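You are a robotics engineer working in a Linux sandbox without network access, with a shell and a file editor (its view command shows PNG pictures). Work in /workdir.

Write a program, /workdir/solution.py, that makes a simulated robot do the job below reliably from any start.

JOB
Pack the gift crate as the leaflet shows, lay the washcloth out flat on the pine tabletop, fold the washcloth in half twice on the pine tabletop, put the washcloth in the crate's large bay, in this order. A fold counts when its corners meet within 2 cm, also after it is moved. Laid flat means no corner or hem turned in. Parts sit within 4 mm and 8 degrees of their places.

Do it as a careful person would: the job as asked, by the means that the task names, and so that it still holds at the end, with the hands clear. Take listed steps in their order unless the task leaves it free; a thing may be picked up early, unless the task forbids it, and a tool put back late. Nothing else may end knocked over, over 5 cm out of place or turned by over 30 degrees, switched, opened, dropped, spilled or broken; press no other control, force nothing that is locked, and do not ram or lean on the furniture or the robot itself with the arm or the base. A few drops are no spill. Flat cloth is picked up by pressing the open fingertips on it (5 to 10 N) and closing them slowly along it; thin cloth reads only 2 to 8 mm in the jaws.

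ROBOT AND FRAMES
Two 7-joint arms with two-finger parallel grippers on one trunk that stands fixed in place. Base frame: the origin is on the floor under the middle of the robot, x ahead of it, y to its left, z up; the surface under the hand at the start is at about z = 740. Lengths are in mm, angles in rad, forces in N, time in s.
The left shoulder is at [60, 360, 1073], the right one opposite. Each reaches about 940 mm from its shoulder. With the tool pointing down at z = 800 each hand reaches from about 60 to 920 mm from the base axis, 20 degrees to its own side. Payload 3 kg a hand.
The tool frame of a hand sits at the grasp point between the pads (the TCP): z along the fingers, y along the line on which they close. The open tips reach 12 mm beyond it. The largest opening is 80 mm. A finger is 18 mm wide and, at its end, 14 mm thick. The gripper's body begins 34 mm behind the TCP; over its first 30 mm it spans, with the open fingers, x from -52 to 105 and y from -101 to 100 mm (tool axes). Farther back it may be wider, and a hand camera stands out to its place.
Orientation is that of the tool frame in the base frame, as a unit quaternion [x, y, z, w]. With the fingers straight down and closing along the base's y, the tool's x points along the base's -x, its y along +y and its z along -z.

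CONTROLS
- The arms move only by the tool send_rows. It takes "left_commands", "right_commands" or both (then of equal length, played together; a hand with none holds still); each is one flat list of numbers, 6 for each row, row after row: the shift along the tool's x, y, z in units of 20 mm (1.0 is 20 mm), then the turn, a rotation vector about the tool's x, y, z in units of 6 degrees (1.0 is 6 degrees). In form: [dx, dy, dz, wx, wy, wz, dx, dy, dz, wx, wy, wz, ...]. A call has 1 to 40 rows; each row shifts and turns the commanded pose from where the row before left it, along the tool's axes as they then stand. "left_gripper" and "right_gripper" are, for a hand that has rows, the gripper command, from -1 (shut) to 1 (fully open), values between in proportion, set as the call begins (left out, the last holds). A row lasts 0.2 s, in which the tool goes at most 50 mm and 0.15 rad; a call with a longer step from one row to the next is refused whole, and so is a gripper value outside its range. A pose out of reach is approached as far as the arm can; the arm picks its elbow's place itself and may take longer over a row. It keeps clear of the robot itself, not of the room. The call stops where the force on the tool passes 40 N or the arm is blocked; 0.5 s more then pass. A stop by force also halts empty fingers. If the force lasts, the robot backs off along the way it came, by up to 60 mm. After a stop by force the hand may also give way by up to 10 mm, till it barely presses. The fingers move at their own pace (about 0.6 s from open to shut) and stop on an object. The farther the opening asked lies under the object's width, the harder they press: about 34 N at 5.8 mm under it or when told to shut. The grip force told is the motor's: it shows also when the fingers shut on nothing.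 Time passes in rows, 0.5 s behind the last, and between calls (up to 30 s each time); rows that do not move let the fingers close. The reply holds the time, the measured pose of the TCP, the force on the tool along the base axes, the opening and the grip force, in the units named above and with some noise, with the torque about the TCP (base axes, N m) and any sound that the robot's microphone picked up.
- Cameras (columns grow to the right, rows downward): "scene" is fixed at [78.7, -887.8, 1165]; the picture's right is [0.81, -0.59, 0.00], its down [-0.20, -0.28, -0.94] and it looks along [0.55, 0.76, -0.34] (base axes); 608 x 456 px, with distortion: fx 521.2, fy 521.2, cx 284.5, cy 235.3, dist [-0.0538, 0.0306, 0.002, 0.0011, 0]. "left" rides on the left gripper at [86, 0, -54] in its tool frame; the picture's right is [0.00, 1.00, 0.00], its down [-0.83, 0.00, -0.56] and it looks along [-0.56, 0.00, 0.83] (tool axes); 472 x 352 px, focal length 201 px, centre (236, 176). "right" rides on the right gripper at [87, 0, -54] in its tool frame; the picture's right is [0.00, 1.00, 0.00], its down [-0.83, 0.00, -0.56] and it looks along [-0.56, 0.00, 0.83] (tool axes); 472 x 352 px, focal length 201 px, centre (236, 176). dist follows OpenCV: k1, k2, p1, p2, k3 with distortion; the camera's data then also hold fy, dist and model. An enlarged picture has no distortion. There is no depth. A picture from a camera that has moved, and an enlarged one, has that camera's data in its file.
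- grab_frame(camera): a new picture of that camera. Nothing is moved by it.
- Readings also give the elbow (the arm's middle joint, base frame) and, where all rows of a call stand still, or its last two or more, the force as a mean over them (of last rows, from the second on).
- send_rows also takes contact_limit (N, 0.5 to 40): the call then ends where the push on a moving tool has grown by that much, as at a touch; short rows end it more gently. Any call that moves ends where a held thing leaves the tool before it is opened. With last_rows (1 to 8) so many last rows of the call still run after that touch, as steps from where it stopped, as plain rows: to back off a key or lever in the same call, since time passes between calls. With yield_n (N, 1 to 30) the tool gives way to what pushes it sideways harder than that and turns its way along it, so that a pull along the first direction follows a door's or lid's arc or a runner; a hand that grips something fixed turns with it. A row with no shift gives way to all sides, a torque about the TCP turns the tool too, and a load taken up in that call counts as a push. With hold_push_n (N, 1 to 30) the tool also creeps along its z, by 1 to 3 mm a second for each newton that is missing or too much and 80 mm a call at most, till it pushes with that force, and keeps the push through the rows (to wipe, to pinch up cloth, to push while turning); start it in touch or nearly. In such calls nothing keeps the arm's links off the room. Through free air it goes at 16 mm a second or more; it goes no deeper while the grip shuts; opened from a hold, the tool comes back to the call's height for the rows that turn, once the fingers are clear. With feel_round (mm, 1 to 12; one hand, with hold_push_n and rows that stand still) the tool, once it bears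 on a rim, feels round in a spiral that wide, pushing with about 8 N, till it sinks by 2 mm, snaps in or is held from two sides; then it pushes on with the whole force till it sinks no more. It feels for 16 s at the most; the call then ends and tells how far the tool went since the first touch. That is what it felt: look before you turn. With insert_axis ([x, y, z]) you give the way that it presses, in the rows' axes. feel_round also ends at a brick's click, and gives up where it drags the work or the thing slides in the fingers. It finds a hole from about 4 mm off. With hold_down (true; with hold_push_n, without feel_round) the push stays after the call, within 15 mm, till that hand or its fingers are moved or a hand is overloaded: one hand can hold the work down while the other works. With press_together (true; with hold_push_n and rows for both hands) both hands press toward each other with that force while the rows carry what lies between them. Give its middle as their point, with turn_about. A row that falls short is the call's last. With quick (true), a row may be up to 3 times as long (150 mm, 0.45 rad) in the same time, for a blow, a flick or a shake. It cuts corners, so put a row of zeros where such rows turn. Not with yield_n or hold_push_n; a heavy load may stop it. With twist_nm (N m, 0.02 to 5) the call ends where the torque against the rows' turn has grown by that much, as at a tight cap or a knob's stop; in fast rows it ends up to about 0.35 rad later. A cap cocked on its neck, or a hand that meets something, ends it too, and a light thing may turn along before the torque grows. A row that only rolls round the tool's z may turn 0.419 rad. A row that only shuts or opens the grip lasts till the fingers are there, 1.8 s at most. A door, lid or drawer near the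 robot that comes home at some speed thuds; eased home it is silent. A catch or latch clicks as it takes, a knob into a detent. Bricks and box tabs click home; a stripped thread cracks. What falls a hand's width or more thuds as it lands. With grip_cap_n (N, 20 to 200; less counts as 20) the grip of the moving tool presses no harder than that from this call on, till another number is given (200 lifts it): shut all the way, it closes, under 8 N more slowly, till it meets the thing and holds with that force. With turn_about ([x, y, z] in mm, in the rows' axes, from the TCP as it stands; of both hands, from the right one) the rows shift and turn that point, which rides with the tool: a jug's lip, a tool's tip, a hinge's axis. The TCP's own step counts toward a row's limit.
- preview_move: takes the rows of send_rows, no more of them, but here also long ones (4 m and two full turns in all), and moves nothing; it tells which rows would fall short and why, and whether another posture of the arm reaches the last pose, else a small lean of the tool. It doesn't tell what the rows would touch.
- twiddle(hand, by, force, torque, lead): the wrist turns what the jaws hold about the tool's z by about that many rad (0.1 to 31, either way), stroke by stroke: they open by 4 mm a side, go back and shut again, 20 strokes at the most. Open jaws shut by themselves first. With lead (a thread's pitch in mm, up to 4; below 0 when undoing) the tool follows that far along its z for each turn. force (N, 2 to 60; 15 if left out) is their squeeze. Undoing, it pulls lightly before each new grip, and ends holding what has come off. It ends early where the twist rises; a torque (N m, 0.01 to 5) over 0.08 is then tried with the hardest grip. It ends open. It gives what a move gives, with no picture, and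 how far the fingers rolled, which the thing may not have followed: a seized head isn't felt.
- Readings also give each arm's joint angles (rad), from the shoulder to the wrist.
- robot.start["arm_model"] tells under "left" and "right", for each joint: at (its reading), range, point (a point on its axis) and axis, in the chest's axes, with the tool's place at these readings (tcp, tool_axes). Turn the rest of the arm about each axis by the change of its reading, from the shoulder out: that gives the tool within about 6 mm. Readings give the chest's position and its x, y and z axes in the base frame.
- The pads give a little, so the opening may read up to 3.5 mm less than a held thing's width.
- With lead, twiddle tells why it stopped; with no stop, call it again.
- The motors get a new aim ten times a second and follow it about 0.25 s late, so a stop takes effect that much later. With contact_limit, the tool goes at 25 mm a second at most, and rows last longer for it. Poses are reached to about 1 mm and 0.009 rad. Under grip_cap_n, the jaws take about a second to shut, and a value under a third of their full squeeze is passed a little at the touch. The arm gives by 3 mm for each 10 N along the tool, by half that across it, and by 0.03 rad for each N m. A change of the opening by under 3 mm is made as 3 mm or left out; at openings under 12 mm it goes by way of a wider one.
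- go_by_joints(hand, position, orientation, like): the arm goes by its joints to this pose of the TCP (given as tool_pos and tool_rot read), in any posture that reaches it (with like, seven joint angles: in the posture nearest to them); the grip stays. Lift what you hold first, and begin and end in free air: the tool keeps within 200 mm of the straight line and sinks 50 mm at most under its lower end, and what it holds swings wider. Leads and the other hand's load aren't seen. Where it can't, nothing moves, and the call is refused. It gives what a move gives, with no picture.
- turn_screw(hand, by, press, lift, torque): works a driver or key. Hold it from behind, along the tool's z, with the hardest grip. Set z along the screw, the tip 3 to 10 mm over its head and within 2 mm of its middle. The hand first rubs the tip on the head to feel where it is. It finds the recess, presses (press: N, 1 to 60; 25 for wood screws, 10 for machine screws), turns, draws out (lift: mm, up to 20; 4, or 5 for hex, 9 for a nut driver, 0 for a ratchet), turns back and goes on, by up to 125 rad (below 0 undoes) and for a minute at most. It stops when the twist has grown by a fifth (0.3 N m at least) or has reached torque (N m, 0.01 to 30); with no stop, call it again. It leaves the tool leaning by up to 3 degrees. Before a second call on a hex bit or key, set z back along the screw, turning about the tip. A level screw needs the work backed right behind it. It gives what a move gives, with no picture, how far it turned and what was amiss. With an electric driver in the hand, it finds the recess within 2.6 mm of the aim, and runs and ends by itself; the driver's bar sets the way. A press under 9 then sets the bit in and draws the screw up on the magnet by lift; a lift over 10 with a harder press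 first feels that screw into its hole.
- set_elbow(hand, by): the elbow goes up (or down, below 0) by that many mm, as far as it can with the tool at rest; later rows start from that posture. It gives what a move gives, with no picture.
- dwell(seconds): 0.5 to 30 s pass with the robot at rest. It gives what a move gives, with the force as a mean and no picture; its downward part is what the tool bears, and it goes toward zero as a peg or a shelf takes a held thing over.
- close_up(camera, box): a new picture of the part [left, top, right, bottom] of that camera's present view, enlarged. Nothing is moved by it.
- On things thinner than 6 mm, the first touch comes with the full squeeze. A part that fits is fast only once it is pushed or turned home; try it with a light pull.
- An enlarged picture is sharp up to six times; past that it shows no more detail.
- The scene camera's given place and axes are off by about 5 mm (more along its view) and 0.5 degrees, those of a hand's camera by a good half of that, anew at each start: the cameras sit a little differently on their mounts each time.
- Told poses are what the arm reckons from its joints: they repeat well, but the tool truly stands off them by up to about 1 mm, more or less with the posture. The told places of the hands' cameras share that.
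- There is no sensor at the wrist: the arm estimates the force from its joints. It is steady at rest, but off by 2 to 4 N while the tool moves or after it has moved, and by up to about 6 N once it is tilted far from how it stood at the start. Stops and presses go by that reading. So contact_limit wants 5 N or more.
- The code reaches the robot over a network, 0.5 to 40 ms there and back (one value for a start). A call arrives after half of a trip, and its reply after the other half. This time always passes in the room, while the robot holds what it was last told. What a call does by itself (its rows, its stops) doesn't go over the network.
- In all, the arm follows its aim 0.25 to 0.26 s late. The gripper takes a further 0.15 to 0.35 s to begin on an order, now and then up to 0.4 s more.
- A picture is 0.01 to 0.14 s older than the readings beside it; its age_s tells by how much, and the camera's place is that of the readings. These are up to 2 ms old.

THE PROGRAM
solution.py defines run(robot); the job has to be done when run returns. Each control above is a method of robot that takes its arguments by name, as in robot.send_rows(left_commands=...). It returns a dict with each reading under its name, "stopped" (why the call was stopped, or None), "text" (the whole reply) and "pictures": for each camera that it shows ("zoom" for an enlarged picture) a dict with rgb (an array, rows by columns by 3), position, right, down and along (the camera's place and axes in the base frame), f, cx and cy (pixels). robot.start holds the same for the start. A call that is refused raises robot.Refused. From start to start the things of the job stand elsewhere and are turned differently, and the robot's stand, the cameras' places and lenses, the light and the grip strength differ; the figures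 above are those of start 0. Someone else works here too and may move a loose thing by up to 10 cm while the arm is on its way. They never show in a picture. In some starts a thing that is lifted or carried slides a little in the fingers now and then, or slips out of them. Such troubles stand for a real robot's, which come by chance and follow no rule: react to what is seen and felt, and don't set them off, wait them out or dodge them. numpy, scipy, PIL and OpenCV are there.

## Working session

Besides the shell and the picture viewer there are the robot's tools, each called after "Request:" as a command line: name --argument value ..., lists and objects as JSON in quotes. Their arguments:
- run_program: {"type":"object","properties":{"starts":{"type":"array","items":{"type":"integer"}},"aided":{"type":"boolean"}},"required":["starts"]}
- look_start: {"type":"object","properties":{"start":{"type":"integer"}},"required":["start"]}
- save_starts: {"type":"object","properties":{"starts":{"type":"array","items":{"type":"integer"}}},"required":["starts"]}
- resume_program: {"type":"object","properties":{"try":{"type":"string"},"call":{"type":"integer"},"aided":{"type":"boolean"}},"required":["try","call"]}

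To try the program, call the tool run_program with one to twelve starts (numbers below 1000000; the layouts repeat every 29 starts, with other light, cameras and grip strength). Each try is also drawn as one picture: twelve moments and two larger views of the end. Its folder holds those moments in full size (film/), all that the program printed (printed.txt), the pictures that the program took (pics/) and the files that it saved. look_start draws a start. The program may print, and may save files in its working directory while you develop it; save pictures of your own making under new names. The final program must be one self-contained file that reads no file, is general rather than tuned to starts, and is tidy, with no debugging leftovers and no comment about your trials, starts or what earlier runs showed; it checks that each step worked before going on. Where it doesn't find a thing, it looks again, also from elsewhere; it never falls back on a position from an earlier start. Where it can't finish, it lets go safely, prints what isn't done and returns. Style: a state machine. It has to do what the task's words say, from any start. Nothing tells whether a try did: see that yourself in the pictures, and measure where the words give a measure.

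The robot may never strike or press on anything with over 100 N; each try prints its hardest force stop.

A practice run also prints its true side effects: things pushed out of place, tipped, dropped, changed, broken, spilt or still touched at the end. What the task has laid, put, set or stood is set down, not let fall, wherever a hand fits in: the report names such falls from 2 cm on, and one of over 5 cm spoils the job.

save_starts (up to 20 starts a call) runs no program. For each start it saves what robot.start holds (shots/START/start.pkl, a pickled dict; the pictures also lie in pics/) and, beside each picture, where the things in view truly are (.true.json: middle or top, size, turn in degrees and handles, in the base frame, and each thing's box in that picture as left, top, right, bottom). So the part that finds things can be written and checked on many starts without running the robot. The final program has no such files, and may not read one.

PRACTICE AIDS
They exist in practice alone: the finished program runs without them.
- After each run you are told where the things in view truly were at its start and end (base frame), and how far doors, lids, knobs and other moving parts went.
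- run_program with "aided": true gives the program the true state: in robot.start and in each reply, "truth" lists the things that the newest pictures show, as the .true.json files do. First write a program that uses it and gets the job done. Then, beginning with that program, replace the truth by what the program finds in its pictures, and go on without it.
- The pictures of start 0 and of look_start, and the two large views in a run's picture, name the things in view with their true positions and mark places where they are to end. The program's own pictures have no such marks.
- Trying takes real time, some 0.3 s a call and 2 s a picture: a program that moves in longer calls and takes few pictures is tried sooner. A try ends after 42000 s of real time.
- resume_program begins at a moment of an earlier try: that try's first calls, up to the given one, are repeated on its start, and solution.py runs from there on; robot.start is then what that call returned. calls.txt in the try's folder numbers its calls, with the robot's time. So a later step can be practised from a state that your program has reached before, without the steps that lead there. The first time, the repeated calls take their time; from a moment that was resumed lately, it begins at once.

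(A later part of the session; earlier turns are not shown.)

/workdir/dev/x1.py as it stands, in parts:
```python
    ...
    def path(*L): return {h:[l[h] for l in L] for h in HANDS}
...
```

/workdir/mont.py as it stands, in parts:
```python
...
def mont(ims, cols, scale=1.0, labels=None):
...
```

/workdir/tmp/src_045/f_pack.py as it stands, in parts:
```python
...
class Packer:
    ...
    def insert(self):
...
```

Request:
run_program --starts '[406,407,408,414,417,418,420,422,424,426,428,431]'

```text
start 406: the program ran to its end; ended at 493 s after 237 calls; force stops 0; side effects: none; picture: runs/052_start406/film.png
truly, at the start (base frame, mm): crate divider middle [552.0, -238.0, 771.0], turned -4.0 degrees; bubble bath bottle middle [559.0, -401.0, 782.0], turned -49.0 degrees; lip balm middle [371.0, -346.0, 769.0], turned 141.0 degrees; guest soap middle [638.0, -341.0, 760.0], turned -145.0 degrees; gift ball middle [451.0, -398.0, 765.0], turned 143.0 degrees; gift ball middle [539.0, -325.0, 765.0], turned 0.0 degrees; gift ball middle [400.0, -239.0, 765.0], turned -77.0 degrees; washcloth middle [616.0, 261.0, 759.0], its own corners [[591.0, 371.0, 743.0], [555.0, 265.0, 743.0], [688.0, 100.0, 743.0], [717.0, 313.0, 744.0]], 35% lying open; pine tabletop top [648.0, -10.0, 740.0], turned -90.0 degrees; crate's large bay top [492.0, -75.0, 745.0], turned -90.0 degrees; divider rest middle [552.0, -238.0, 749.0], turned -94.0 degrees; pine gift crate middle [556.0, -75.0, 760.0], turned -90.0 degrees; leaflet middle [832.0, -200.0, 873.0], turned -90.0 degrees; light switch rocker middle [934.0, -380.0, 1193.0], turned to 7.0 degrees (shut -7.0, open 7.0)
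truly, at the end (base frame, mm): crate divider middle [588.0, -79.0, 772.0], turned -90.0 degrees; bubble bath bottle middle [685.0, -13.0, 806.0], turned -49.0 degrees; lip balm middle [686.0, -64.0, 793.0], turned 155.0 degrees; guest soap middle [683.0, -131.0, 784.0], turned 90.0 degrees; gift ball middle [625.0, -16.0, 789.0], turned -172.0 degrees; gift ball middle [624.0, -78.0, 789.0], turned 90.0 degrees; gift ball middle [624.0, -142.0, 789.0], turned -62.0 degrees; washcloth middle [490.0, -84.0, 758.0], its own corners [[557.0, -14.0, 754.0], [566.0, -16.0, 760.0], [555.0, -20.0, 766.0], [557.0, -15.0, 749.0]], 26% lying open; pine tabletop top [648.0, -10.0, 740.0], turned -90.0 degrees; crate's large bay top [492.0, -78.0, 745.0], turned -90.0 degrees
truly, parts that move: light switch rocker turns from -7 (shut) to 7 (open) degrees: 7 at the start, 7 to 7 on the way, 7 at the end
The job is done.

start 407: the program ran to its end; ended at 442 s after 219 calls; force stops 0; side effects: none; picture: runs/052_start407/film.png
truly, at the start (base frame, mm): crate divider middle [414.0, -280.0, 771.0], turned -5.0 degrees; bubble bath bottle middle [516.0, -386.0, 782.0], turned 3.0 degrees; lip balm middle [576.0, -344.0, 769.0], turned 27.0 degrees; guest soap middle [610.0, -295.0, 760.0], turned -12.0 degrees; gift ball middle [362.0, -450.0, 765.0], turned -147.0 degrees; gift ball middle [578.0, -425.0, 765.0], turned -75.0 degrees; gift ball middle [360.0, -369.0, 765.0], turned -42.0 degrees; washcloth middle [561.0, 172.0, 758.0], its own corners [[558.0, 283.0, 743.0], [501.0, 186.0, 743.0], [591.0, 1.0, 743.0], [675.0, 207.0, 744.0]], 37% lying open; pine tabletop top [598.0, -60.0, 740.0], turned -90.0 degrees; crate's large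 bay top [442.0, -125.0, 745.0], turned -90.0 degrees; divider rest middle [414.0, -280.0, 749.0], turned -95.0 degrees; pine gift crate middle [506.0, -125.0, 760.0], turned -90.0 degrees; leaflet middle [782.0, -250.0, 873.0], turned -90.0 degrees; light switch rocker middle [884.0, -430.0, 1193.0], turned to 7.0 degrees (shut -7.0, open 7.0)
truly, at the end (base frame, mm): crate divider middle [540.0, -128.0, 772.0], turned -90.0 degrees; bubble bath bottle middle [637.0, -62.0, 806.0], turned 2.0 degrees; lip balm middle [637.0, -111.0, 793.0], turned 26.0 degrees; guest soap middle [637.0, -180.0, 784.0], turned -91.0 degrees; gift ball middle [577.0, -65.0, 789.0], turned -85.0 degrees; gift ball middle [577.0, -128.0, 789.0], turned -76.0 degrees; gift ball middle [577.0, -190.0, 789.0], turned -132.0 degrees; washcloth middle [450.0, -135.0, 758.0], its own corners [[515.0, -63.0, 754.0], [522.0, -64.0, 760.0], [510.0, -67.0, 766.0], [515.0, -67.0, 749.0]], 26% lying open; pine tabletop top [598.0, -60.0, 740.0], turned -90.0 degrees; crate's large bay top [444.0, -127.0, 745.0], turned -90.0 degrees; divider rest middle [414.0, -280.0, 749.0], turned -95.0 degrees
truly, parts that move: light switch rocker turns from -7 (shut) to 7 (open) degrees: 7 at the start, 7 to 7 on the way, 7 at the end
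The job is done.

start 408: the program ran to its end; ended at 609 s after 306 calls; force stops 0; side effects: none; picture: runs/052_start408/film.png
truly, at the start (base frame, mm): crate divider middle [647.0, -170.0, 771.0], turned 1.0 degrees; bubble bath bottle middle [792.0, -260.0, 782.0], turned 146.0 degrees; lip balm middle [718.0, -333.0, 769.0], turned 89.0 degrees; guest soap middle [709.0, -268.0, 760.0], turned 25.0 degrees; gift ball middle [494.0, -235.0, 765.0], turned -117.0 degrees; gift ball middle [583.0, -364.0, 765.0], turned -78.0 degrees; gift ball middle [509.0, -315.0, 765.0], turned 4.0 degrees; washcloth middle [645.0, 304.0, 759.0], its own corners [[634.0, 399.0, 743.0], [580.0, 305.0, 743.0], [721.0, 145.0, 743.0], [745.0, 359.0, 746.0]], 37% lying open; pine tabletop top [748.0, 40.0, 740.0], turned -90.0 degrees; crate's large bay top [592.0, -25.0, 745.0], turned -90.0 degrees; divider rest middle [647.0, -170.0, 749.0], turned -89.0 degrees; pine gift crate middle [656.0, -25.0, 760.0], turned -90.0 degrees; leaflet middle [932.0, -150.0, 873.0], turned -90.0 degrees
truly, at the end (base frame, mm): crate divider middle [689.0, -29.0, 772.0], turned 90.0 degrees; bubble bath bottle middle [783.0, 37.0, 806.0], turned -154.0 degrees; lip balm middle [786.0, -12.0, 793.0], turned -165.0 degrees; guest soap middle [786.0, -80.0, 784.0], turned 90.0 degrees; gift ball middle [724.0, 34.0, 789.0], turned 13.0 degrees; gift ball middle [724.0, -29.0, 789.0], turned 178.0 degrees; gift ball middle [726.0, -92.0, 789.0], turned 2.0 degrees; washcloth middle [596.0, -35.0, 759.0], its own corners [[664.0, 34.0, 754.0], [667.0, 34.0, 760.0], [661.0, 35.0, 766.0], [662.0, 32.0, 749.0]], 27% lying open; pine tabletop top [748.0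, 40.0, 740.0], turned -90.0 degrees; crate's large bay top [592.0, -30.0, 745.0], turned -90.0 degrees
truly, parts that move: light switch rocker turns from -7 (shut) to 7 (open) degrees: 7 at the start, 7 to 7 on the way, 7 at the end
carry: the right hand was stopped on its way: stopped in row 5 (right hand): the held thing left the tool; the commanded pose is now the measured one
carry: the right hand was stopped on its way: stopped in row 5 (right hand): the held thing left the tool; the commanded pose is now the measured one
The job is done.

start 414: the program ran to its end; ended at 455 s after 225 calls; force stops 0; side effects: none; picture: runs/052_start414/film.png
truly, at the start (base frame, mm): crate divider middle [578.0, -180.0, 771.0], turned -9.0 degrees; bubble bath bottle middle [554.0, -353.0, 782.0], turned -114.0 degrees; lip balm middle [723.0, -159.0, 769.0], turned -63.0 degrees; guest soap middle [643.0, -287.0, 760.0], turned 142.0 degrees; gift ball middle [741.0, -301.0, 765.0], turned -163.0 degrees; gift ball middle [554.0, -285.0, 765.0], turned -175.0 degrees; gift ball middle [453.0, -286.0, 765.0], turned 162.0 degrees; washcloth middle [683.0, 290.0, 759.0], its own corners [[698.0, 384.0, 743.0], [621.0, 304.0, 743.0], [711.0, 113.0, 743.0], [789.0, 320.0, 745.0]], 37% lying open; pine tabletop top [748.0, 40.0, 740.0], turned -90.0 degrees; crate's large bay top [592.0, -25.0, 745.0], turned -90.0 degrees; divider rest middle [578.0, -180.0, 749.0], turned -99.0 degrees; pine gift crate middle [656.0, -25.0, 760.0], turned -90.0 degrees
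truly, at the end (base frame, mm): crate divider middle [688.0, -29.0, 772.0], turned -90.0 degrees; bubble bath bottle middle [783.0, 36.0, 806.0], turned -144.0 degrees; lip balm middle [785.0, -13.0, 793.0], turned -138.0 degrees; guest soap middle [783.0, -82.0, 784.0], turned -90.0 degrees; gift ball middle [723.0, 34.0, 789.0], turned -135.0 degrees; gift ball middle [723.0, -29.0, 789.0], turned 64.0 degrees; gift ball middle [724.0, -93.0, 789.0], turned 162.0 degrees; washcloth middle [594.0, -32.0, 759.0], its own corners [[659.0, 41.0, 754.0], [666.0, 35.0, 758.0], [658.0, 35.0, 765.0], [657.0, 40.0, 749.0]], 27% lying open; pine tabletop top [748.0, 40.0, 740.0], turned -90.0 degrees; crate's large bay top [591.0, -29.0, 745.0], turned -90.0 degrees
truly, parts that move: light switch rocker turns from -7 (shut) to 7 (open) degrees: 7 at the start, 7 to 7 on the way, 7 at the end
The job is done.

start 417: the program ran to its end; ended at 712 s after 347 calls; force stops 0; side effects: none; picture: runs/052_start417/film.png
truly, at the start (base frame, mm): crate divider middle [621.0, -168.0, 771.0], turned 0.0 degrees; bubble bath bottle middle [548.0, -231.0, 782.0], turned 125.0 degrees; lip balm middle [632.0, -339.0, 769.0], turned 169.0 degrees; guest soap middle [562.0, -342.0, 760.0], turned -136.0 degrees; gift ball middle [673.0, -269.0, 765.0], turned -64.0 degrees; gift ball middle [414.0, -214.0, 765.0], turned 108.0 degrees; gift ball middle [491.0, -298.0, 765.0], turned -89.0 degrees; washcloth middle [568.0, 300.0, 759.0], its own corners [[618.0, 395.0, 743.0], [520.0, 337.0, 743.0], [531.0, 135.0, 743.0], [684.0, 276.0, 744.0]], 35% lying open; pine tabletop top [698.0, 40.0, 740.0], turned -90.0 degrees; crate's large bay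 top [542.0, -25.0, 745.0], turned -90.0 degrees; divider rest middle [621.0, -168.0, 749.0], turned -90.0 degrees; pine gift crate middle [606.0, -25.0, 760.0], turned -90.0 degrees; light switch rocker middle [984.0, -330.0, 1193.0], turned to 7.0 degrees (shut -7.0, open 7.0); leaflet middle [882.0, -150.0, 873.0], turned -90.0 degrees
truly, at the end (base frame, mm): crate divider middle [637.0, -30.0, 772.0], turned 90.0 degrees; bubble bath bottle middle [734.0, 35.0, 806.0], turned 125.0 degrees; lip balm middle [735.0, -15.0, 793.0], turned 170.0 degrees; guest soap middle [733.0, -82.0, 784.0], turned -90.0 degrees; gift ball middle [673.0, 34.0, 789.0], turned 42.0 degrees; gift ball middle [673.0, -30.0, 789.0], turned -147.0 degrees; gift ball middle [673.0, -94.0, 789.0], turned -89.0 degrees; washcloth middle [541.0, -32.0, 758.0], its own corners [[610.0, 36.0, 754.0], [618.0, 33.0, 759.0], [609.0, 34.0, 766.0], [608.0, 36.0, 749.0]], 28% lying open; pine tabletop top [698.0, 40.0, 740.0], turned -90.0 degrees; crate's large bay top [541.0, -30.0, 745.0], turned -90.0 degrees
truly, parts that move: light switch rocker turns from -7 (shut) to 7 (open) degrees: 7 at the start, 7 to 7 on the way, 7 at the end
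spread: the right hand has no proper hold of the washcloth
spread: it did not work to lay the washcloth flat
spread: it did not work to lay the washcloth flat
The job is done.

start 418: the program ran to its end; ended at 437 s after 218 calls; force stops 0; side effects: none; picture: runs/052_start418/film.png
truly, at the start (base frame, mm): crate divider middle [568.0, -225.0, 771.0], turned -1.0 degrees; bubble bath bottle middle [624.0, -306.0, 782.0], turned 64.0 degrees; lip balm middle [700.0, -259.0, 769.0], turned 155.0 degrees; guest soap middle [643.0, -392.0, 760.0], turned -131.0 degrees; gift ball middle [394.0, -367.0, 765.0], turned -89.0 degrees; gift ball middle [505.0, -313.0, 765.0], turned -57.0 degrees; gift ball middle [410.0, -291.0, 765.0], turned -54.0 degrees; washcloth middle [515.0, 276.0, 759.0], its own corners [[533.0, 366.0, 743.0], [453.0, 290.0, 743.0], [540.0, 103.0, 743.0], [623.0, 309.0, 745.0]], 36% lying open; pine tabletop top [648.0, -10.0, 740.0], turned -90.0 degrees; crate's large bay top [492.0, -75.0, 745.0], turned -90.0 degrees; divider rest middle [568.0, -225.0, 749.0], turned -91.0 degrees; pine gift crate middle [556.0, -75.0, 760.0], turned -90.0 degrees; leaflet middle [832.0, -200.0, 873.0], turned -90.0 degrees
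truly, at the end (base frame, mm): crate divider middle [589.0, -78.0, 772.0], turned -90.0 degrees; bubble bath bottle middle [686.0, -13.0, 806.0], turned 63.0 degrees; lip balm middle [686.0, -63.0, 793.0], turned 154.0 degrees; guest soap middle [684.0, -131.0, 784.0], turned -90.0 degrees; gift ball middle [626.0, -16.0, 789.0], turned -45.0 degrees; gift ball middle [625.0, -79.0, 789.0], turned 168.0 degrees; gift ball middle [624.0, -142.0, 789.0], turned -160.0 degrees; washcloth middle [495.0, -81.0, 758.0], its own corners [[561.0, -9.0, 754.0], [572.0, -15.0, 759.0], [560.0, -14.0, 766.0], [561.0, -12.0, 749.0]], 28% lying open; pine tabletop top [648.0, -10.0, 740.0], turned -90.0 degrees; crate's large bay top [493.0, -77.0, 745.0], turned -90.0 degrees
truly, parts that move: light switch rocker turns from -7 (shut) to 7 (open) degrees: 7 at the start, 7 to 7 on the way, 7 at the end
The job is done.

start 420: the program ran to its end; ended at 490 s after 238 calls; force stops 0; side effects: none; picture: runs/052_start420/film.png
truly, at the start (base frame, mm): crate divider middle [693.0, -186.0, 771.0], turned 0.0 degrees; bubble bath bottle middle [716.0, -275.0, 782.0], turned 66.0 degrees; lip balm middle [571.0, -158.0, 769.0], turned 84.0 degrees; guest soap middle [849.0, -340.0, 760.0], turned 101.0 degrees; gift ball middle [638.0, -289.0, 765.0], turned -86.0 degrees; gift ball middle [827.0, -249.0, 765.0], turned 129.0 degrees; gift ball middle [559.0, -255.0, 765.0], turned -77.0 degrees; washcloth middle [726.0, 301.0, 759.0], its own corners [[738.0, 395.0, 743.0], [663.0, 314.0, 743.0], [757.0, 129.0, 743.0], [835.0, 338.0, 744.0]], 38% lying open; pine tabletop top [798.0, 40.0, 740.0], turned -90.0 degrees; crate's large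 bay top [642.0, -25.0, 745.0], turned -90.0 degrees; divider rest middle [693.0, -186.0, 749.0], turned -90.0 degrees; pine gift crate middle [706.0, -25.0, 760.0], turned -90.0 degrees
truly, at the end (base frame, mm): crate divider middle [738.0, -28.0, 772.0], turned -90.0 degrees; bubble bath bottle middle [836.0, 39.0, 806.0], turned 170.0 degrees; lip balm middle [834.0, -11.0, 793.0], turned 174.0 degrees; guest soap middle [834.0, -80.0, 784.0], turned 90.0 degrees; gift ball middle [776.0, 35.0, 789.0], turned -86.0 degrees; gift ball middle [776.0, -28.0, 789.0], turned 127.0 degrees; gift ball middle [776.0, -91.0, 789.0], turned -91.0 degrees; washcloth middle [646.0, -33.0, 759.0], its own corners [[712.0, 36.0, 754.0], [719.0, 37.0, 760.0], [712.0, 38.0, 766.0], [712.0, 34.0, 749.0]], 27% lying open; pine tabletop top [798.0, 40.0, 740.0], turned -90.0 degrees; crate's large bay top [642.0, -28.0, 745.0], turned -90.0 degrees
truly, parts that move: light switch rocker turns from -7 (shut) to 7 (open) degrees: 7 at the start, 7 to 7 on the way, 7 at the end
The job is done.

start 422: the program ran to its end; ended at 724 s after 385 calls; force stops 0; side effects: none; picture: runs/052_start422/film.png
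truly, at the start (base frame, mm): crate divider middle [623.0, -224.0, 771.0], turned 1.0 degrees; bubble bath bottle middle [657.0, -387.0, 782.0], turned -54.0 degrees; lip balm middle [713.0, -326.0, 769.0], turned -30.0 degrees; guest soap middle [631.0, -312.0, 760.0], turned -115.0 degrees; gift ball middle [450.0, -241.0, 765.0], turned 12.0 degrees; gift ball middle [543.0, -363.0, 765.0], turned 12.0 degrees; gift ball middle [462.0, -327.0, 765.0], turned 21.0 degrees; washcloth middle [574.0, 223.0, 759.0], its own corners [[586.0, 319.0, 743.0], [512.0, 236.0, 743.0], [606.0, 49.0, 743.0], [682.0, 254.0, 746.0]], 37% lying open; pine tabletop top [698.0, -10.0, 740.0], turned -90.0 degrees; crate's large bay top [542.0, -75.0, 745.0], turned -90.0 degrees; divider rest middle [623.0, -224.0, 749.0], turned -89.0 degrees; pine gift crate middle [606.0, -75.0, 760.0], turned -90.0 degrees; leaflet middle [882.0, -200.0, 873.0], turned -90.0 degrees
truly, at the end (base frame, mm): crate divider middle [638.0, -80.0, 772.0], turned 90.0 degrees; bubble bath bottle middle [734.0, -15.0, 806.0], turned -54.0 degrees; lip balm middle [735.0, -65.0, 793.0], turned -30.0 degrees; guest soap middle [734.0, -133.0, 784.0], turned 90.0 degrees; gift ball middle [674.0, -18.0, 789.0], turned 72.0 degrees; gift ball middle [674.0, -81.0, 789.0], turned -93.0 degrees; gift ball middle [673.0, -144.0, 789.0], turned 21.0 degrees; washcloth middle [542.0, -81.0, 758.0], its own corners [[615.0, -16.0, 754.0], [619.0, -18.0, 760.0], [610.0, -17.0, 766.0], [612.0, -17.0, 749.0]], 28% lying open; pine tabletop top [698.0, -10.0, 740.0], turned -90.0 degrees; crate's large bay top [542.0, -80.0, 745.0], turned -90.0 degrees
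truly, parts that move: light switch rocker turns from -7 (shut) to 7 (open) degrees: 7 at the start, 7 to 7 on the way, 7 at the end
carry: the right hand was stopped on its way: stopped in row 20 (right hand): the held thing left the tool; the commanded pose is now the measured one
set_down: the right hand was stopped on its way: stopped in row 6 (right hand): the held thing left the tool; the commanded pose is now the measured one
set_down: the right hand was stopped on its way: stopped in row 10 (right hand): the held thing left the tool; the commanded pose is now the measured one
pick: the pink ball is not firmly in the jaws
The job is done.

start 424: the program ran to its end; ended at 413 s after 204 calls; force stops 0; side effects: gift soap on the floor; picture: runs/052_start424/film.png
truly, at the start (base frame, mm): crate divider middle [550.0, -232.0, 771.0], turned 3.0 degrees; bubble bath bottle middle [542.0, -388.0, 782.0], turned -124.0 degrees; lip balm middle [548.0, -289.0, 769.0], turned 47.0 degrees; guest soap middle [627.0, -349.0, 760.0], turned -175.0 degrees; gift ball middle [405.0, -381.0, 765.0], turned 165.0 degrees; gift ball middle [648.0, -421.0, 765.0], turned 108.0 degrees; gift ball middle [402.0, -274.0, 765.0], turned -46.0 degrees; washcloth middle [590.0, 251.0, 759.0], its own corners [[563.0, 346.0, 743.0], [525.0, 239.0, 743.0], [695.0, 108.0, 743.0], [679.0, 326.0, 744.0]], 39% lying open; pine tabletop top [648.0, -10.0, 740.0], turned -90.0 degrees; crate's large bay top [492.0, -75.0, 745.0], turned -90.0 degrees; divider rest middle [550.0, -232.0, 749.0], turned -87.0 degrees; pine gift crate middle [556.0, -75.0, 760.0], turned -90.0 degrees; leaflet middle [832.0, -200.0, 873.0], turned -90.0 degrees
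truly, at the end (base frame, mm): crate divider middle [589.0, -78.0, 772.0], turned 90.0 degrees; bubble bath bottle middle [542.0, -388.0, 782.0], turned -124.0 degrees; lip balm middle [474.0, -50.0, 775.0], turned 76.0 degrees; guest soap middle [562.0, -610.0, 12.0], turned 99.0 degrees; gift ball middle [405.0, -381.0, 765.0], turned 165.0 degrees; gift ball middle [648.0, -421.0, 765.0], turned 108.0 degrees; gift ball middle [402.0, -274.0, 765.0], turned -46.0 degrees; washcloth middle [590.0, 251.0, 759.0], its own corners [[563.0, 346.0, 743.0], [525.0, 239.0, 743.0], [695.0, 108.0, 743.0], [679.0, 326.0, 744.0]], 39% lying open; pine tabletop top [648.0, -10.0, 740.0], turned -90.0 degrees; crate's large bay top [493.0, -78.0, 745.0], turned -90.0 degrees
truly, parts that move: light switch rocker turns from -7 (shut) to 7 (open) degrees: 7 at the start, 7 to 7 on the way, 7 at the end
set_down: something is under the soap
put_back: the right hand was stopped on its way: stopped in row 7 (right hand): the held thing left the tool; the commanded pose is now the measured one
set_down: the right hand was stopped on its way: stopped in row 23 (right hand): the held thing left the tool; the commanded pose is now the measured one
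find_parts: the soap is nowhere to be seen
find_parts: the soap is nowhere to be seen
find_parts: the soap is nowhere to be seen
find_parts: the soap is nowhere to be seen
Not done: pack the crate, lay the washcloth flat, fold it once, fold it twice, put it in the bay

start 426: the program ran to its end; ended at 468 s after 236 calls; force stops 0; side effects: none; picture: runs/052_start426/film.png
truly, at the start (base frame, mm): crate divider middle [663.0, -287.0, 771.0], turned -6.0 degrees; bubble bath bottle middle [560.0, -464.0, 782.0], turned -176.0 degrees; lip balm middle [799.0, -423.0, 769.0], turned -144.0 degrees; guest soap middle [756.0, -442.0, 760.0], turned 94.0 degrees; gift ball middle [496.0, -437.0, 765.0], turned -81.0 degrees; gift ball middle [693.0, -361.0, 765.0], turned 157.0 degrees; gift ball middle [592.0, -367.0, 765.0], turned -123.0 degrees; washcloth middle [627.0, 188.0, 759.0], its own corners [[599.0, 282.0, 743.0], [563.0, 175.0, 743.0], [728.0, 41.0, 743.0], [714.0, 265.0, 744.0]], 38% lying open; pine tabletop top [748.0, -60.0, 740.0], turned -90.0 degrees; crate's large bay top [592.0, -125.0, 745.0], turned -90.0 degrees; divider rest middle [663.0, -287.0, 749.0], turned -96.0 degrees; pine gift crate middle [656.0, -125.0, 760.0], turned -90.0 degrees
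truly, at the end (base frame, mm): crate divider middle [689.0, -127.0, 772.0], turned -90.0 degrees; bubble bath bottle middle [786.0, -61.0, 806.0], turned -176.0 degrees; lip balm middle [785.0, -111.0, 793.0], turned -144.0 degrees; guest soap middle [785.0, -179.0, 784.0], turned 90.0 degrees; gift ball middle [726.0, -63.0, 789.0], turned -35.0 degrees; gift ball middle [724.0, -127.0, 789.0], turned 126.0 degrees; gift ball middle [724.0, -190.0, 789.0], turned -164.0 degrees; washcloth middle [595.0, -129.0, 759.0], its own corners [[664.0, -63.0, 754.0], [668.0, -61.0, 760.0], [663.0, -59.0, 765.0], [661.0, -63.0, 749.0]], 27% lying open; pine tabletop top [748.0, -60.0, 740.0], turned -90.0 degrees; crate's large bay top [593.0, -127.0, 745.0], turned -90.0 degrees
truly, parts that move: light switch rocker turns from -7 (shut) to 7 (open) degrees: 7 at the start, 7 to 7 on the way, 7 at the end
The job is done.

start 428: the program ran to its end; ended at 608 s after 313 calls; force stops 0; side effects: none; picture: runs/052_start428/film.png
truly, at the start (base frame, mm): crate divider middle [609.0, -232.0, 771.0], turned 0.0 degrees; bubble bath bottle middle [554.0, -366.0, 782.0], turned -140.0 degrees; lip balm middle [573.0, -306.0, 769.0], turned 53.0 degrees; guest soap middle [718.0, -371.0, 760.0], turned -65.0 degrees; gift ball middle [463.0, -392.0, 765.0], turned -94.0 degrees; gift ball middle [443.0, -217.0, 765.0], turned 6.0 degrees; gift ball middle [479.0, -301.0, 765.0], turned -114.0 degrees; washcloth middle [630.0, 261.0, 760.0], its own corners [[678.0, 351.0, 743.0], [576.0, 286.0, 743.0], [648.0, 91.0, 743.0], [744.0, 261.0, 743.0]], 36% lying open; pine tabletop top [698.0, -10.0, 740.0], turned -90.0 degrees; crate's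 large bay top [542.0, -75.0, 745.0], turned -90.0 degrees; pine gift crate middle [606.0, -75.0, 760.0], turned -90.0 degrees; divider rest middle [609.0, -232.0, 749.0], turned -90.0 degrees; leaflet middle [882.0, -200.0, 873.0], turned -90.0 degrees; light switch rocker middle [984.0, -380.0, 1193.0], turned to 7.0 degrees (shut -7.0, open 7.0)
truly, at the end (base frame, mm): crate divider middle [638.0, -78.0, 772.0], turned 90.0 degrees; bubble bath bottle middle [736.0, -13.0, 806.0], turned 164.0 degrees; lip balm middle [735.0, -62.0, 793.0], turned 97.0 degrees; guest soap middle [734.0, -131.0, 784.0], turned -90.0 degrees; gift ball middle [676.0, -15.0, 789.0], turned -49.0 degrees; gift ball middle [675.0, -78.0, 789.0], turned 96.0 degrees; gift ball middle [674.0, -141.0, 789.0], turned 140.0 degrees; washcloth middle [545.0, -79.0, 759.0], its own corners [[614.0, -10.0, 754.0], [621.0, -13.0, 759.0], [612.0, -13.0, 766.0], [612.0, -10.0, 749.0]], 27% lying open; pine tabletop top [698.0, -10.0, 740.0], turned -90.0 degrees; crate's large bay top [542.0, -79.0, 745.0], turned -90.0 degrees
truly, parts that move: light switch rocker turns from -7 (shut) to 7 (open) degrees: 7 at the start, 7 to 7 on the way, 7 at the end
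carry: the right hand was stopped on its way: stopped in row 4 (right hand): the held thing left the tool; the commanded pose is now the measured one
set_down: the right hand was stopped on its way: stopped in row 4 (right hand): the held thing left the tool; the commanded pose is now the measured one
carry: the right hand was stopped on its way: stopped in row 4 (right hand): the held thing left the tool; the commanded pose is now the measured one
The job is done.

start 431: the program ran to its end; ended at 536 s after 254 calls; force stops 0; side effects: none; picture: runs/052_start431/film.png
truly, at the start (base frame, mm): crate divider middle [707.0, -83.0, 771.0], turned 7.0 degrees; bubble bath bottle middle [780.0, -170.0, 782.0], turned 39.0 degrees; lip balm middle [724.0, -251.0, 769.0], turned -149.0 degrees; guest soap middle [528.0, -244.0, 760.0], turned -17.0 degrees; gift ball middle [632.0, -190.0, 765.0], turned 36.0 degrees; gift ball middle [714.0, -165.0, 765.0], turned -172.0 degrees; gift ball middle [522.0, -101.0, 765.0], turned 149.0 degrees; washcloth middle [696.0, 398.0, 757.0], its own corners [[725.0, 491.0, 743.0], [634.0, 425.0, 743.0], [693.0, 222.0, 743.0], [820.0, 410.0, 743.0]], 41% lying open; pine tabletop top [798.0, 140.0, 740.0], turned -90.0 degrees; crate's large bay top [641.0, 75.0, 745.0], turned -90.0 degrees; divider rest middle [707.0, -83.0, 749.0], turned -83.0 degrees; pine gift crate middle [706.0, 75.0, 760.0], turned -90.0 degrees
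truly, at the end (base frame, mm): crate divider middle [738.0, 71.0, 772.0], turned 90.0 degrees; bubble bath bottle middle [833.0, 136.0, 806.0], turned 39.0 degrees; lip balm middle [834.0, 86.0, 793.0], turned -164.0 degrees; guest soap middle [833.0, 18.0, 784.0], turned 90.0 degrees; gift ball middle [773.0, 133.0, 789.0], turned 96.0 degrees; gift ball middle [773.0, 70.0, 789.0], turned -52.0 degrees; gift ball middle [773.0, 6.0, 789.0], turned 88.0 degrees; washcloth middle [641.0, 66.0, 759.0], its own corners [[706.0, 137.0, 755.0], [718.0, 132.0, 758.0], [708.0, 131.0, 766.0], [706.0, 136.0, 749.0]], 27% lying open; pine tabletop top [798.0, 140.0, 740.0], turned -90.0 degrees; crate's large bay top [641.0, 70.0, 745.0], turned -90.0 degrees
The job is done.
```

```bash
cd /workdir; python3 - <<'E'
import sys; sys.path.insert(0,'dev')
from util import *
import json
d='runs/052_start424'
fs=sorted(glob.glob(d+'/pics/*.png'),key=lambda x:int(x.split('/')[-1].split('_')[0]))
fs=[f for f in fs if 40<int(f.split('/')[-1].split('_')[0])<150 and 'left' not in f]
print(len(fs),[f.split('/')[-1][:5] for f in fs])
ims=[];lab=[]
for f in fs[:30]:
    im=cv2.imread(f); ims.append(np.uint8(np.clip(im*(235/np.percentile(im,99.5)),0,255))); lab.append(f.split('/')[-1][:3])
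cv2.imwrite('tmp/a.png',mont(ims,6,0.5,lab))
E
cat src/d_plan.py
```

```text
25 ['045_z', '047_z', '050_z', '056_z', '068_z', '081_r', '084_z', '085_z', '087_z', '090_z', '093_z', '095_z', '098_z', '100_z', '102_z', '105_z', '116_z', '126_z', '128_z', '131_z', '133_z', '135_z', '138_z', '140_z', '142_z']


# ---------------------------------------------------------------- planning grips and ways

def grip_pose(part, spot, yaw, pitch):
    along = part.grip_along * abs(heading(yaw - spot[2])[0])
    return Pose(placed((along, 0, part.grip_height), spot), yaw, heading(yaw) * pitch)


Grip = collections.namedtuple("Grip", "cost pose gap")


def grips_at(hand, part, spot, bodies, plays=(16.0, 7.0), pitches=None, grips=None):
    """The grips that fit at a spot, by pitch and width. The jaws open wider by the first play that fits."""
    bodies = [body for body in bodies if body.distance(at(spot, 30.0)) < 240.0]
    found = {}
    for pitch, (turn, width, cost) in itertools.product(pitches or part.pitches, grips or part.grips):
        for yaw in allowed_yaws(hand, spot, spot[2] + turn, margin=max(14.0, abs(pitch) - 30)):
            pose = grip_pose(part, spot, yaw, pitch)
            spare = min(reach_left(hand, pose), reach_left(hand, pose.shifted(UP * 90)))
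            for play in plays if spare >= 0 else ():
                skin = Gripper.skin(width + play, play)
                room = np.min(clearance(pose.place(skin), bodies) / np.where(skin[:, 2] > -34, 1.0, 2.5))
                if room > 0.5:
                    risk = 30 * np.exp(-room / 2.5) + 6 * np.exp(-spare / 8) + 1.5 * (plays[0] - play)
                    total = cost + risk + abs(pitch) / 10
                    found.setdefault((pitch, width), []).append(Grip(total, pose, width + play))
                    break
    return found


class Transfer:
    """How one hand takes a part and how it leaves it; the last transfer of a part brings it to its seat."""
    SEAT_PLAY = 5.0
    HAND_COSTS = {"right": 0.0, "left": 6.0}

    def __init__(self, hand, part, goal, kind, take, leave, final=False):
        self.hand, self.part, self.start, self.goal, self.final = hand, part, part.spot, goal, final
        self.pitch, self.width = kind
        self.take, self.take_gap, self.leave, self.leave_gap = take.pose, take.gap, leave.pose, leave.gap
        self.cost = self.HAND_COSTS[hand] + take.cost + leave.cost + abs(self.take.yaw - self.leave.yaw) / 90

    @classmethod
    def level(cls, part, spots, bodies, final=False):
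        """The ways of bringing a part to one of the spots as it stands or lies."""
        snug = {"plays": [cls.SEAT_PLAY]} if final else {}
        for hand in HANDS:
            takes = grips_at(hand, part, part.spot, bodies)
            for spot in spots if takes else ():
                leaves = grips_at(hand, part, spot, bodies, pitches={pitch for pitch, _ in takes}, **snug)
                for kind in takes.keys() & leaves.keys():
                    for take, leave in itertools.product(takes[kind], leaves[kind]):
                        turn = leave.pose.yaw - take.pose.yaw
                        if part is part.upright or abs(wrap(turn - spot[2] + part.spot[2])) < 1:
                            yield cls(hand, part, spot, kind, take, leave, final)

    @classmethod
    def righting(cls, toppled, start, spots, bodies, tilt=0.0):
        """The ways of leaving a toppled part at this tilt on one of the spots, by a turn about the jaws' line."""
        part = toppled.upright
        for hand, (turn, width, _) in itertools.product(HANDS, toppled.grips[:2]):
            sense, round_about = (-1 if turn else 1), [(yaw, width, 0.0) for yaw in range(0, 360, 20)]
            takes = grips_at(hand, toppled, start, bodies, grips=[(turn, width, 0.0)])
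            turns = [(kind, pitch, short) for kind in takes for pitch in range(-85, 50, 5)
                     if -3 < (short := toppled.tilt - tilt - sense * (pitch - kind[0])) < (3 if tilt else part.steady)]
            for spot in spots if turns else ():
                leaves = grips_at(hand, part, spot, bodies, pitches={pitch for _, pitch, _ in turns}, grips=round_about)
                for kind, pitch, short in turns:
                    for take, leave in itertools.product(takes[kind], leaves.get((pitch, width), ())):
                        yield cls(hand, toppled, spot, kind, take,
                                  leave._replace(cost=leave.cost + 8 * abs(short) / part.steady))


class Hold:
    """How a part sits in a hand: its own frame in the tool's."""

    def __init__(self, rot, pos):
        self.rot, self.pos = rot, pos

    @classmethod
    def of(cls, spot, pose):
        return cls(pose.rot.T @ about_z(spot[2]), pose.rot.T @ (at(spot, spot[3]) - pose.pos))

    def in_tool(self, points):
        return np.asarray(points, float) @ self.rot.T + self.pos

    def pose_for(self, spot, yaw_near):
        """The tool pose that stands the part upright at the spot."""
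        rot = about_z(spot[2]) @ self.rot.T
        return Pose.from_matrix(at(spot, spot[3]) - rot @ self.pos, rot, yaw_near)


def route(start, goal, skin, bodies, room=14.0):
    """Waypoints that go up, across at the lowest height that leaves room, and down."""
    ends = [start.pos[2] - TABLE_Z, goal.pos[2] - TABLE_Z]
    count = int(np.linalg.norm(goal.pos - start.pos) / 12 + abs(goal.yaw - start.yaw) / 7) + 2
    for height in np.arange(min(ends), max(max(ends), 300.0) + 20.0, 20.0):
        a, b = start.raised_to(max(height, ends[0])), goal.raised_to(max(height, ends[1]))
        if all(clearance(a.toward(b, share).place(skin), bodies).min() > room for share in np.linspace(0, 1, count)):
            break
    return [a] * bool(height > ends[0]) + [b] * bool(height > ends[1]) + [goal]
```

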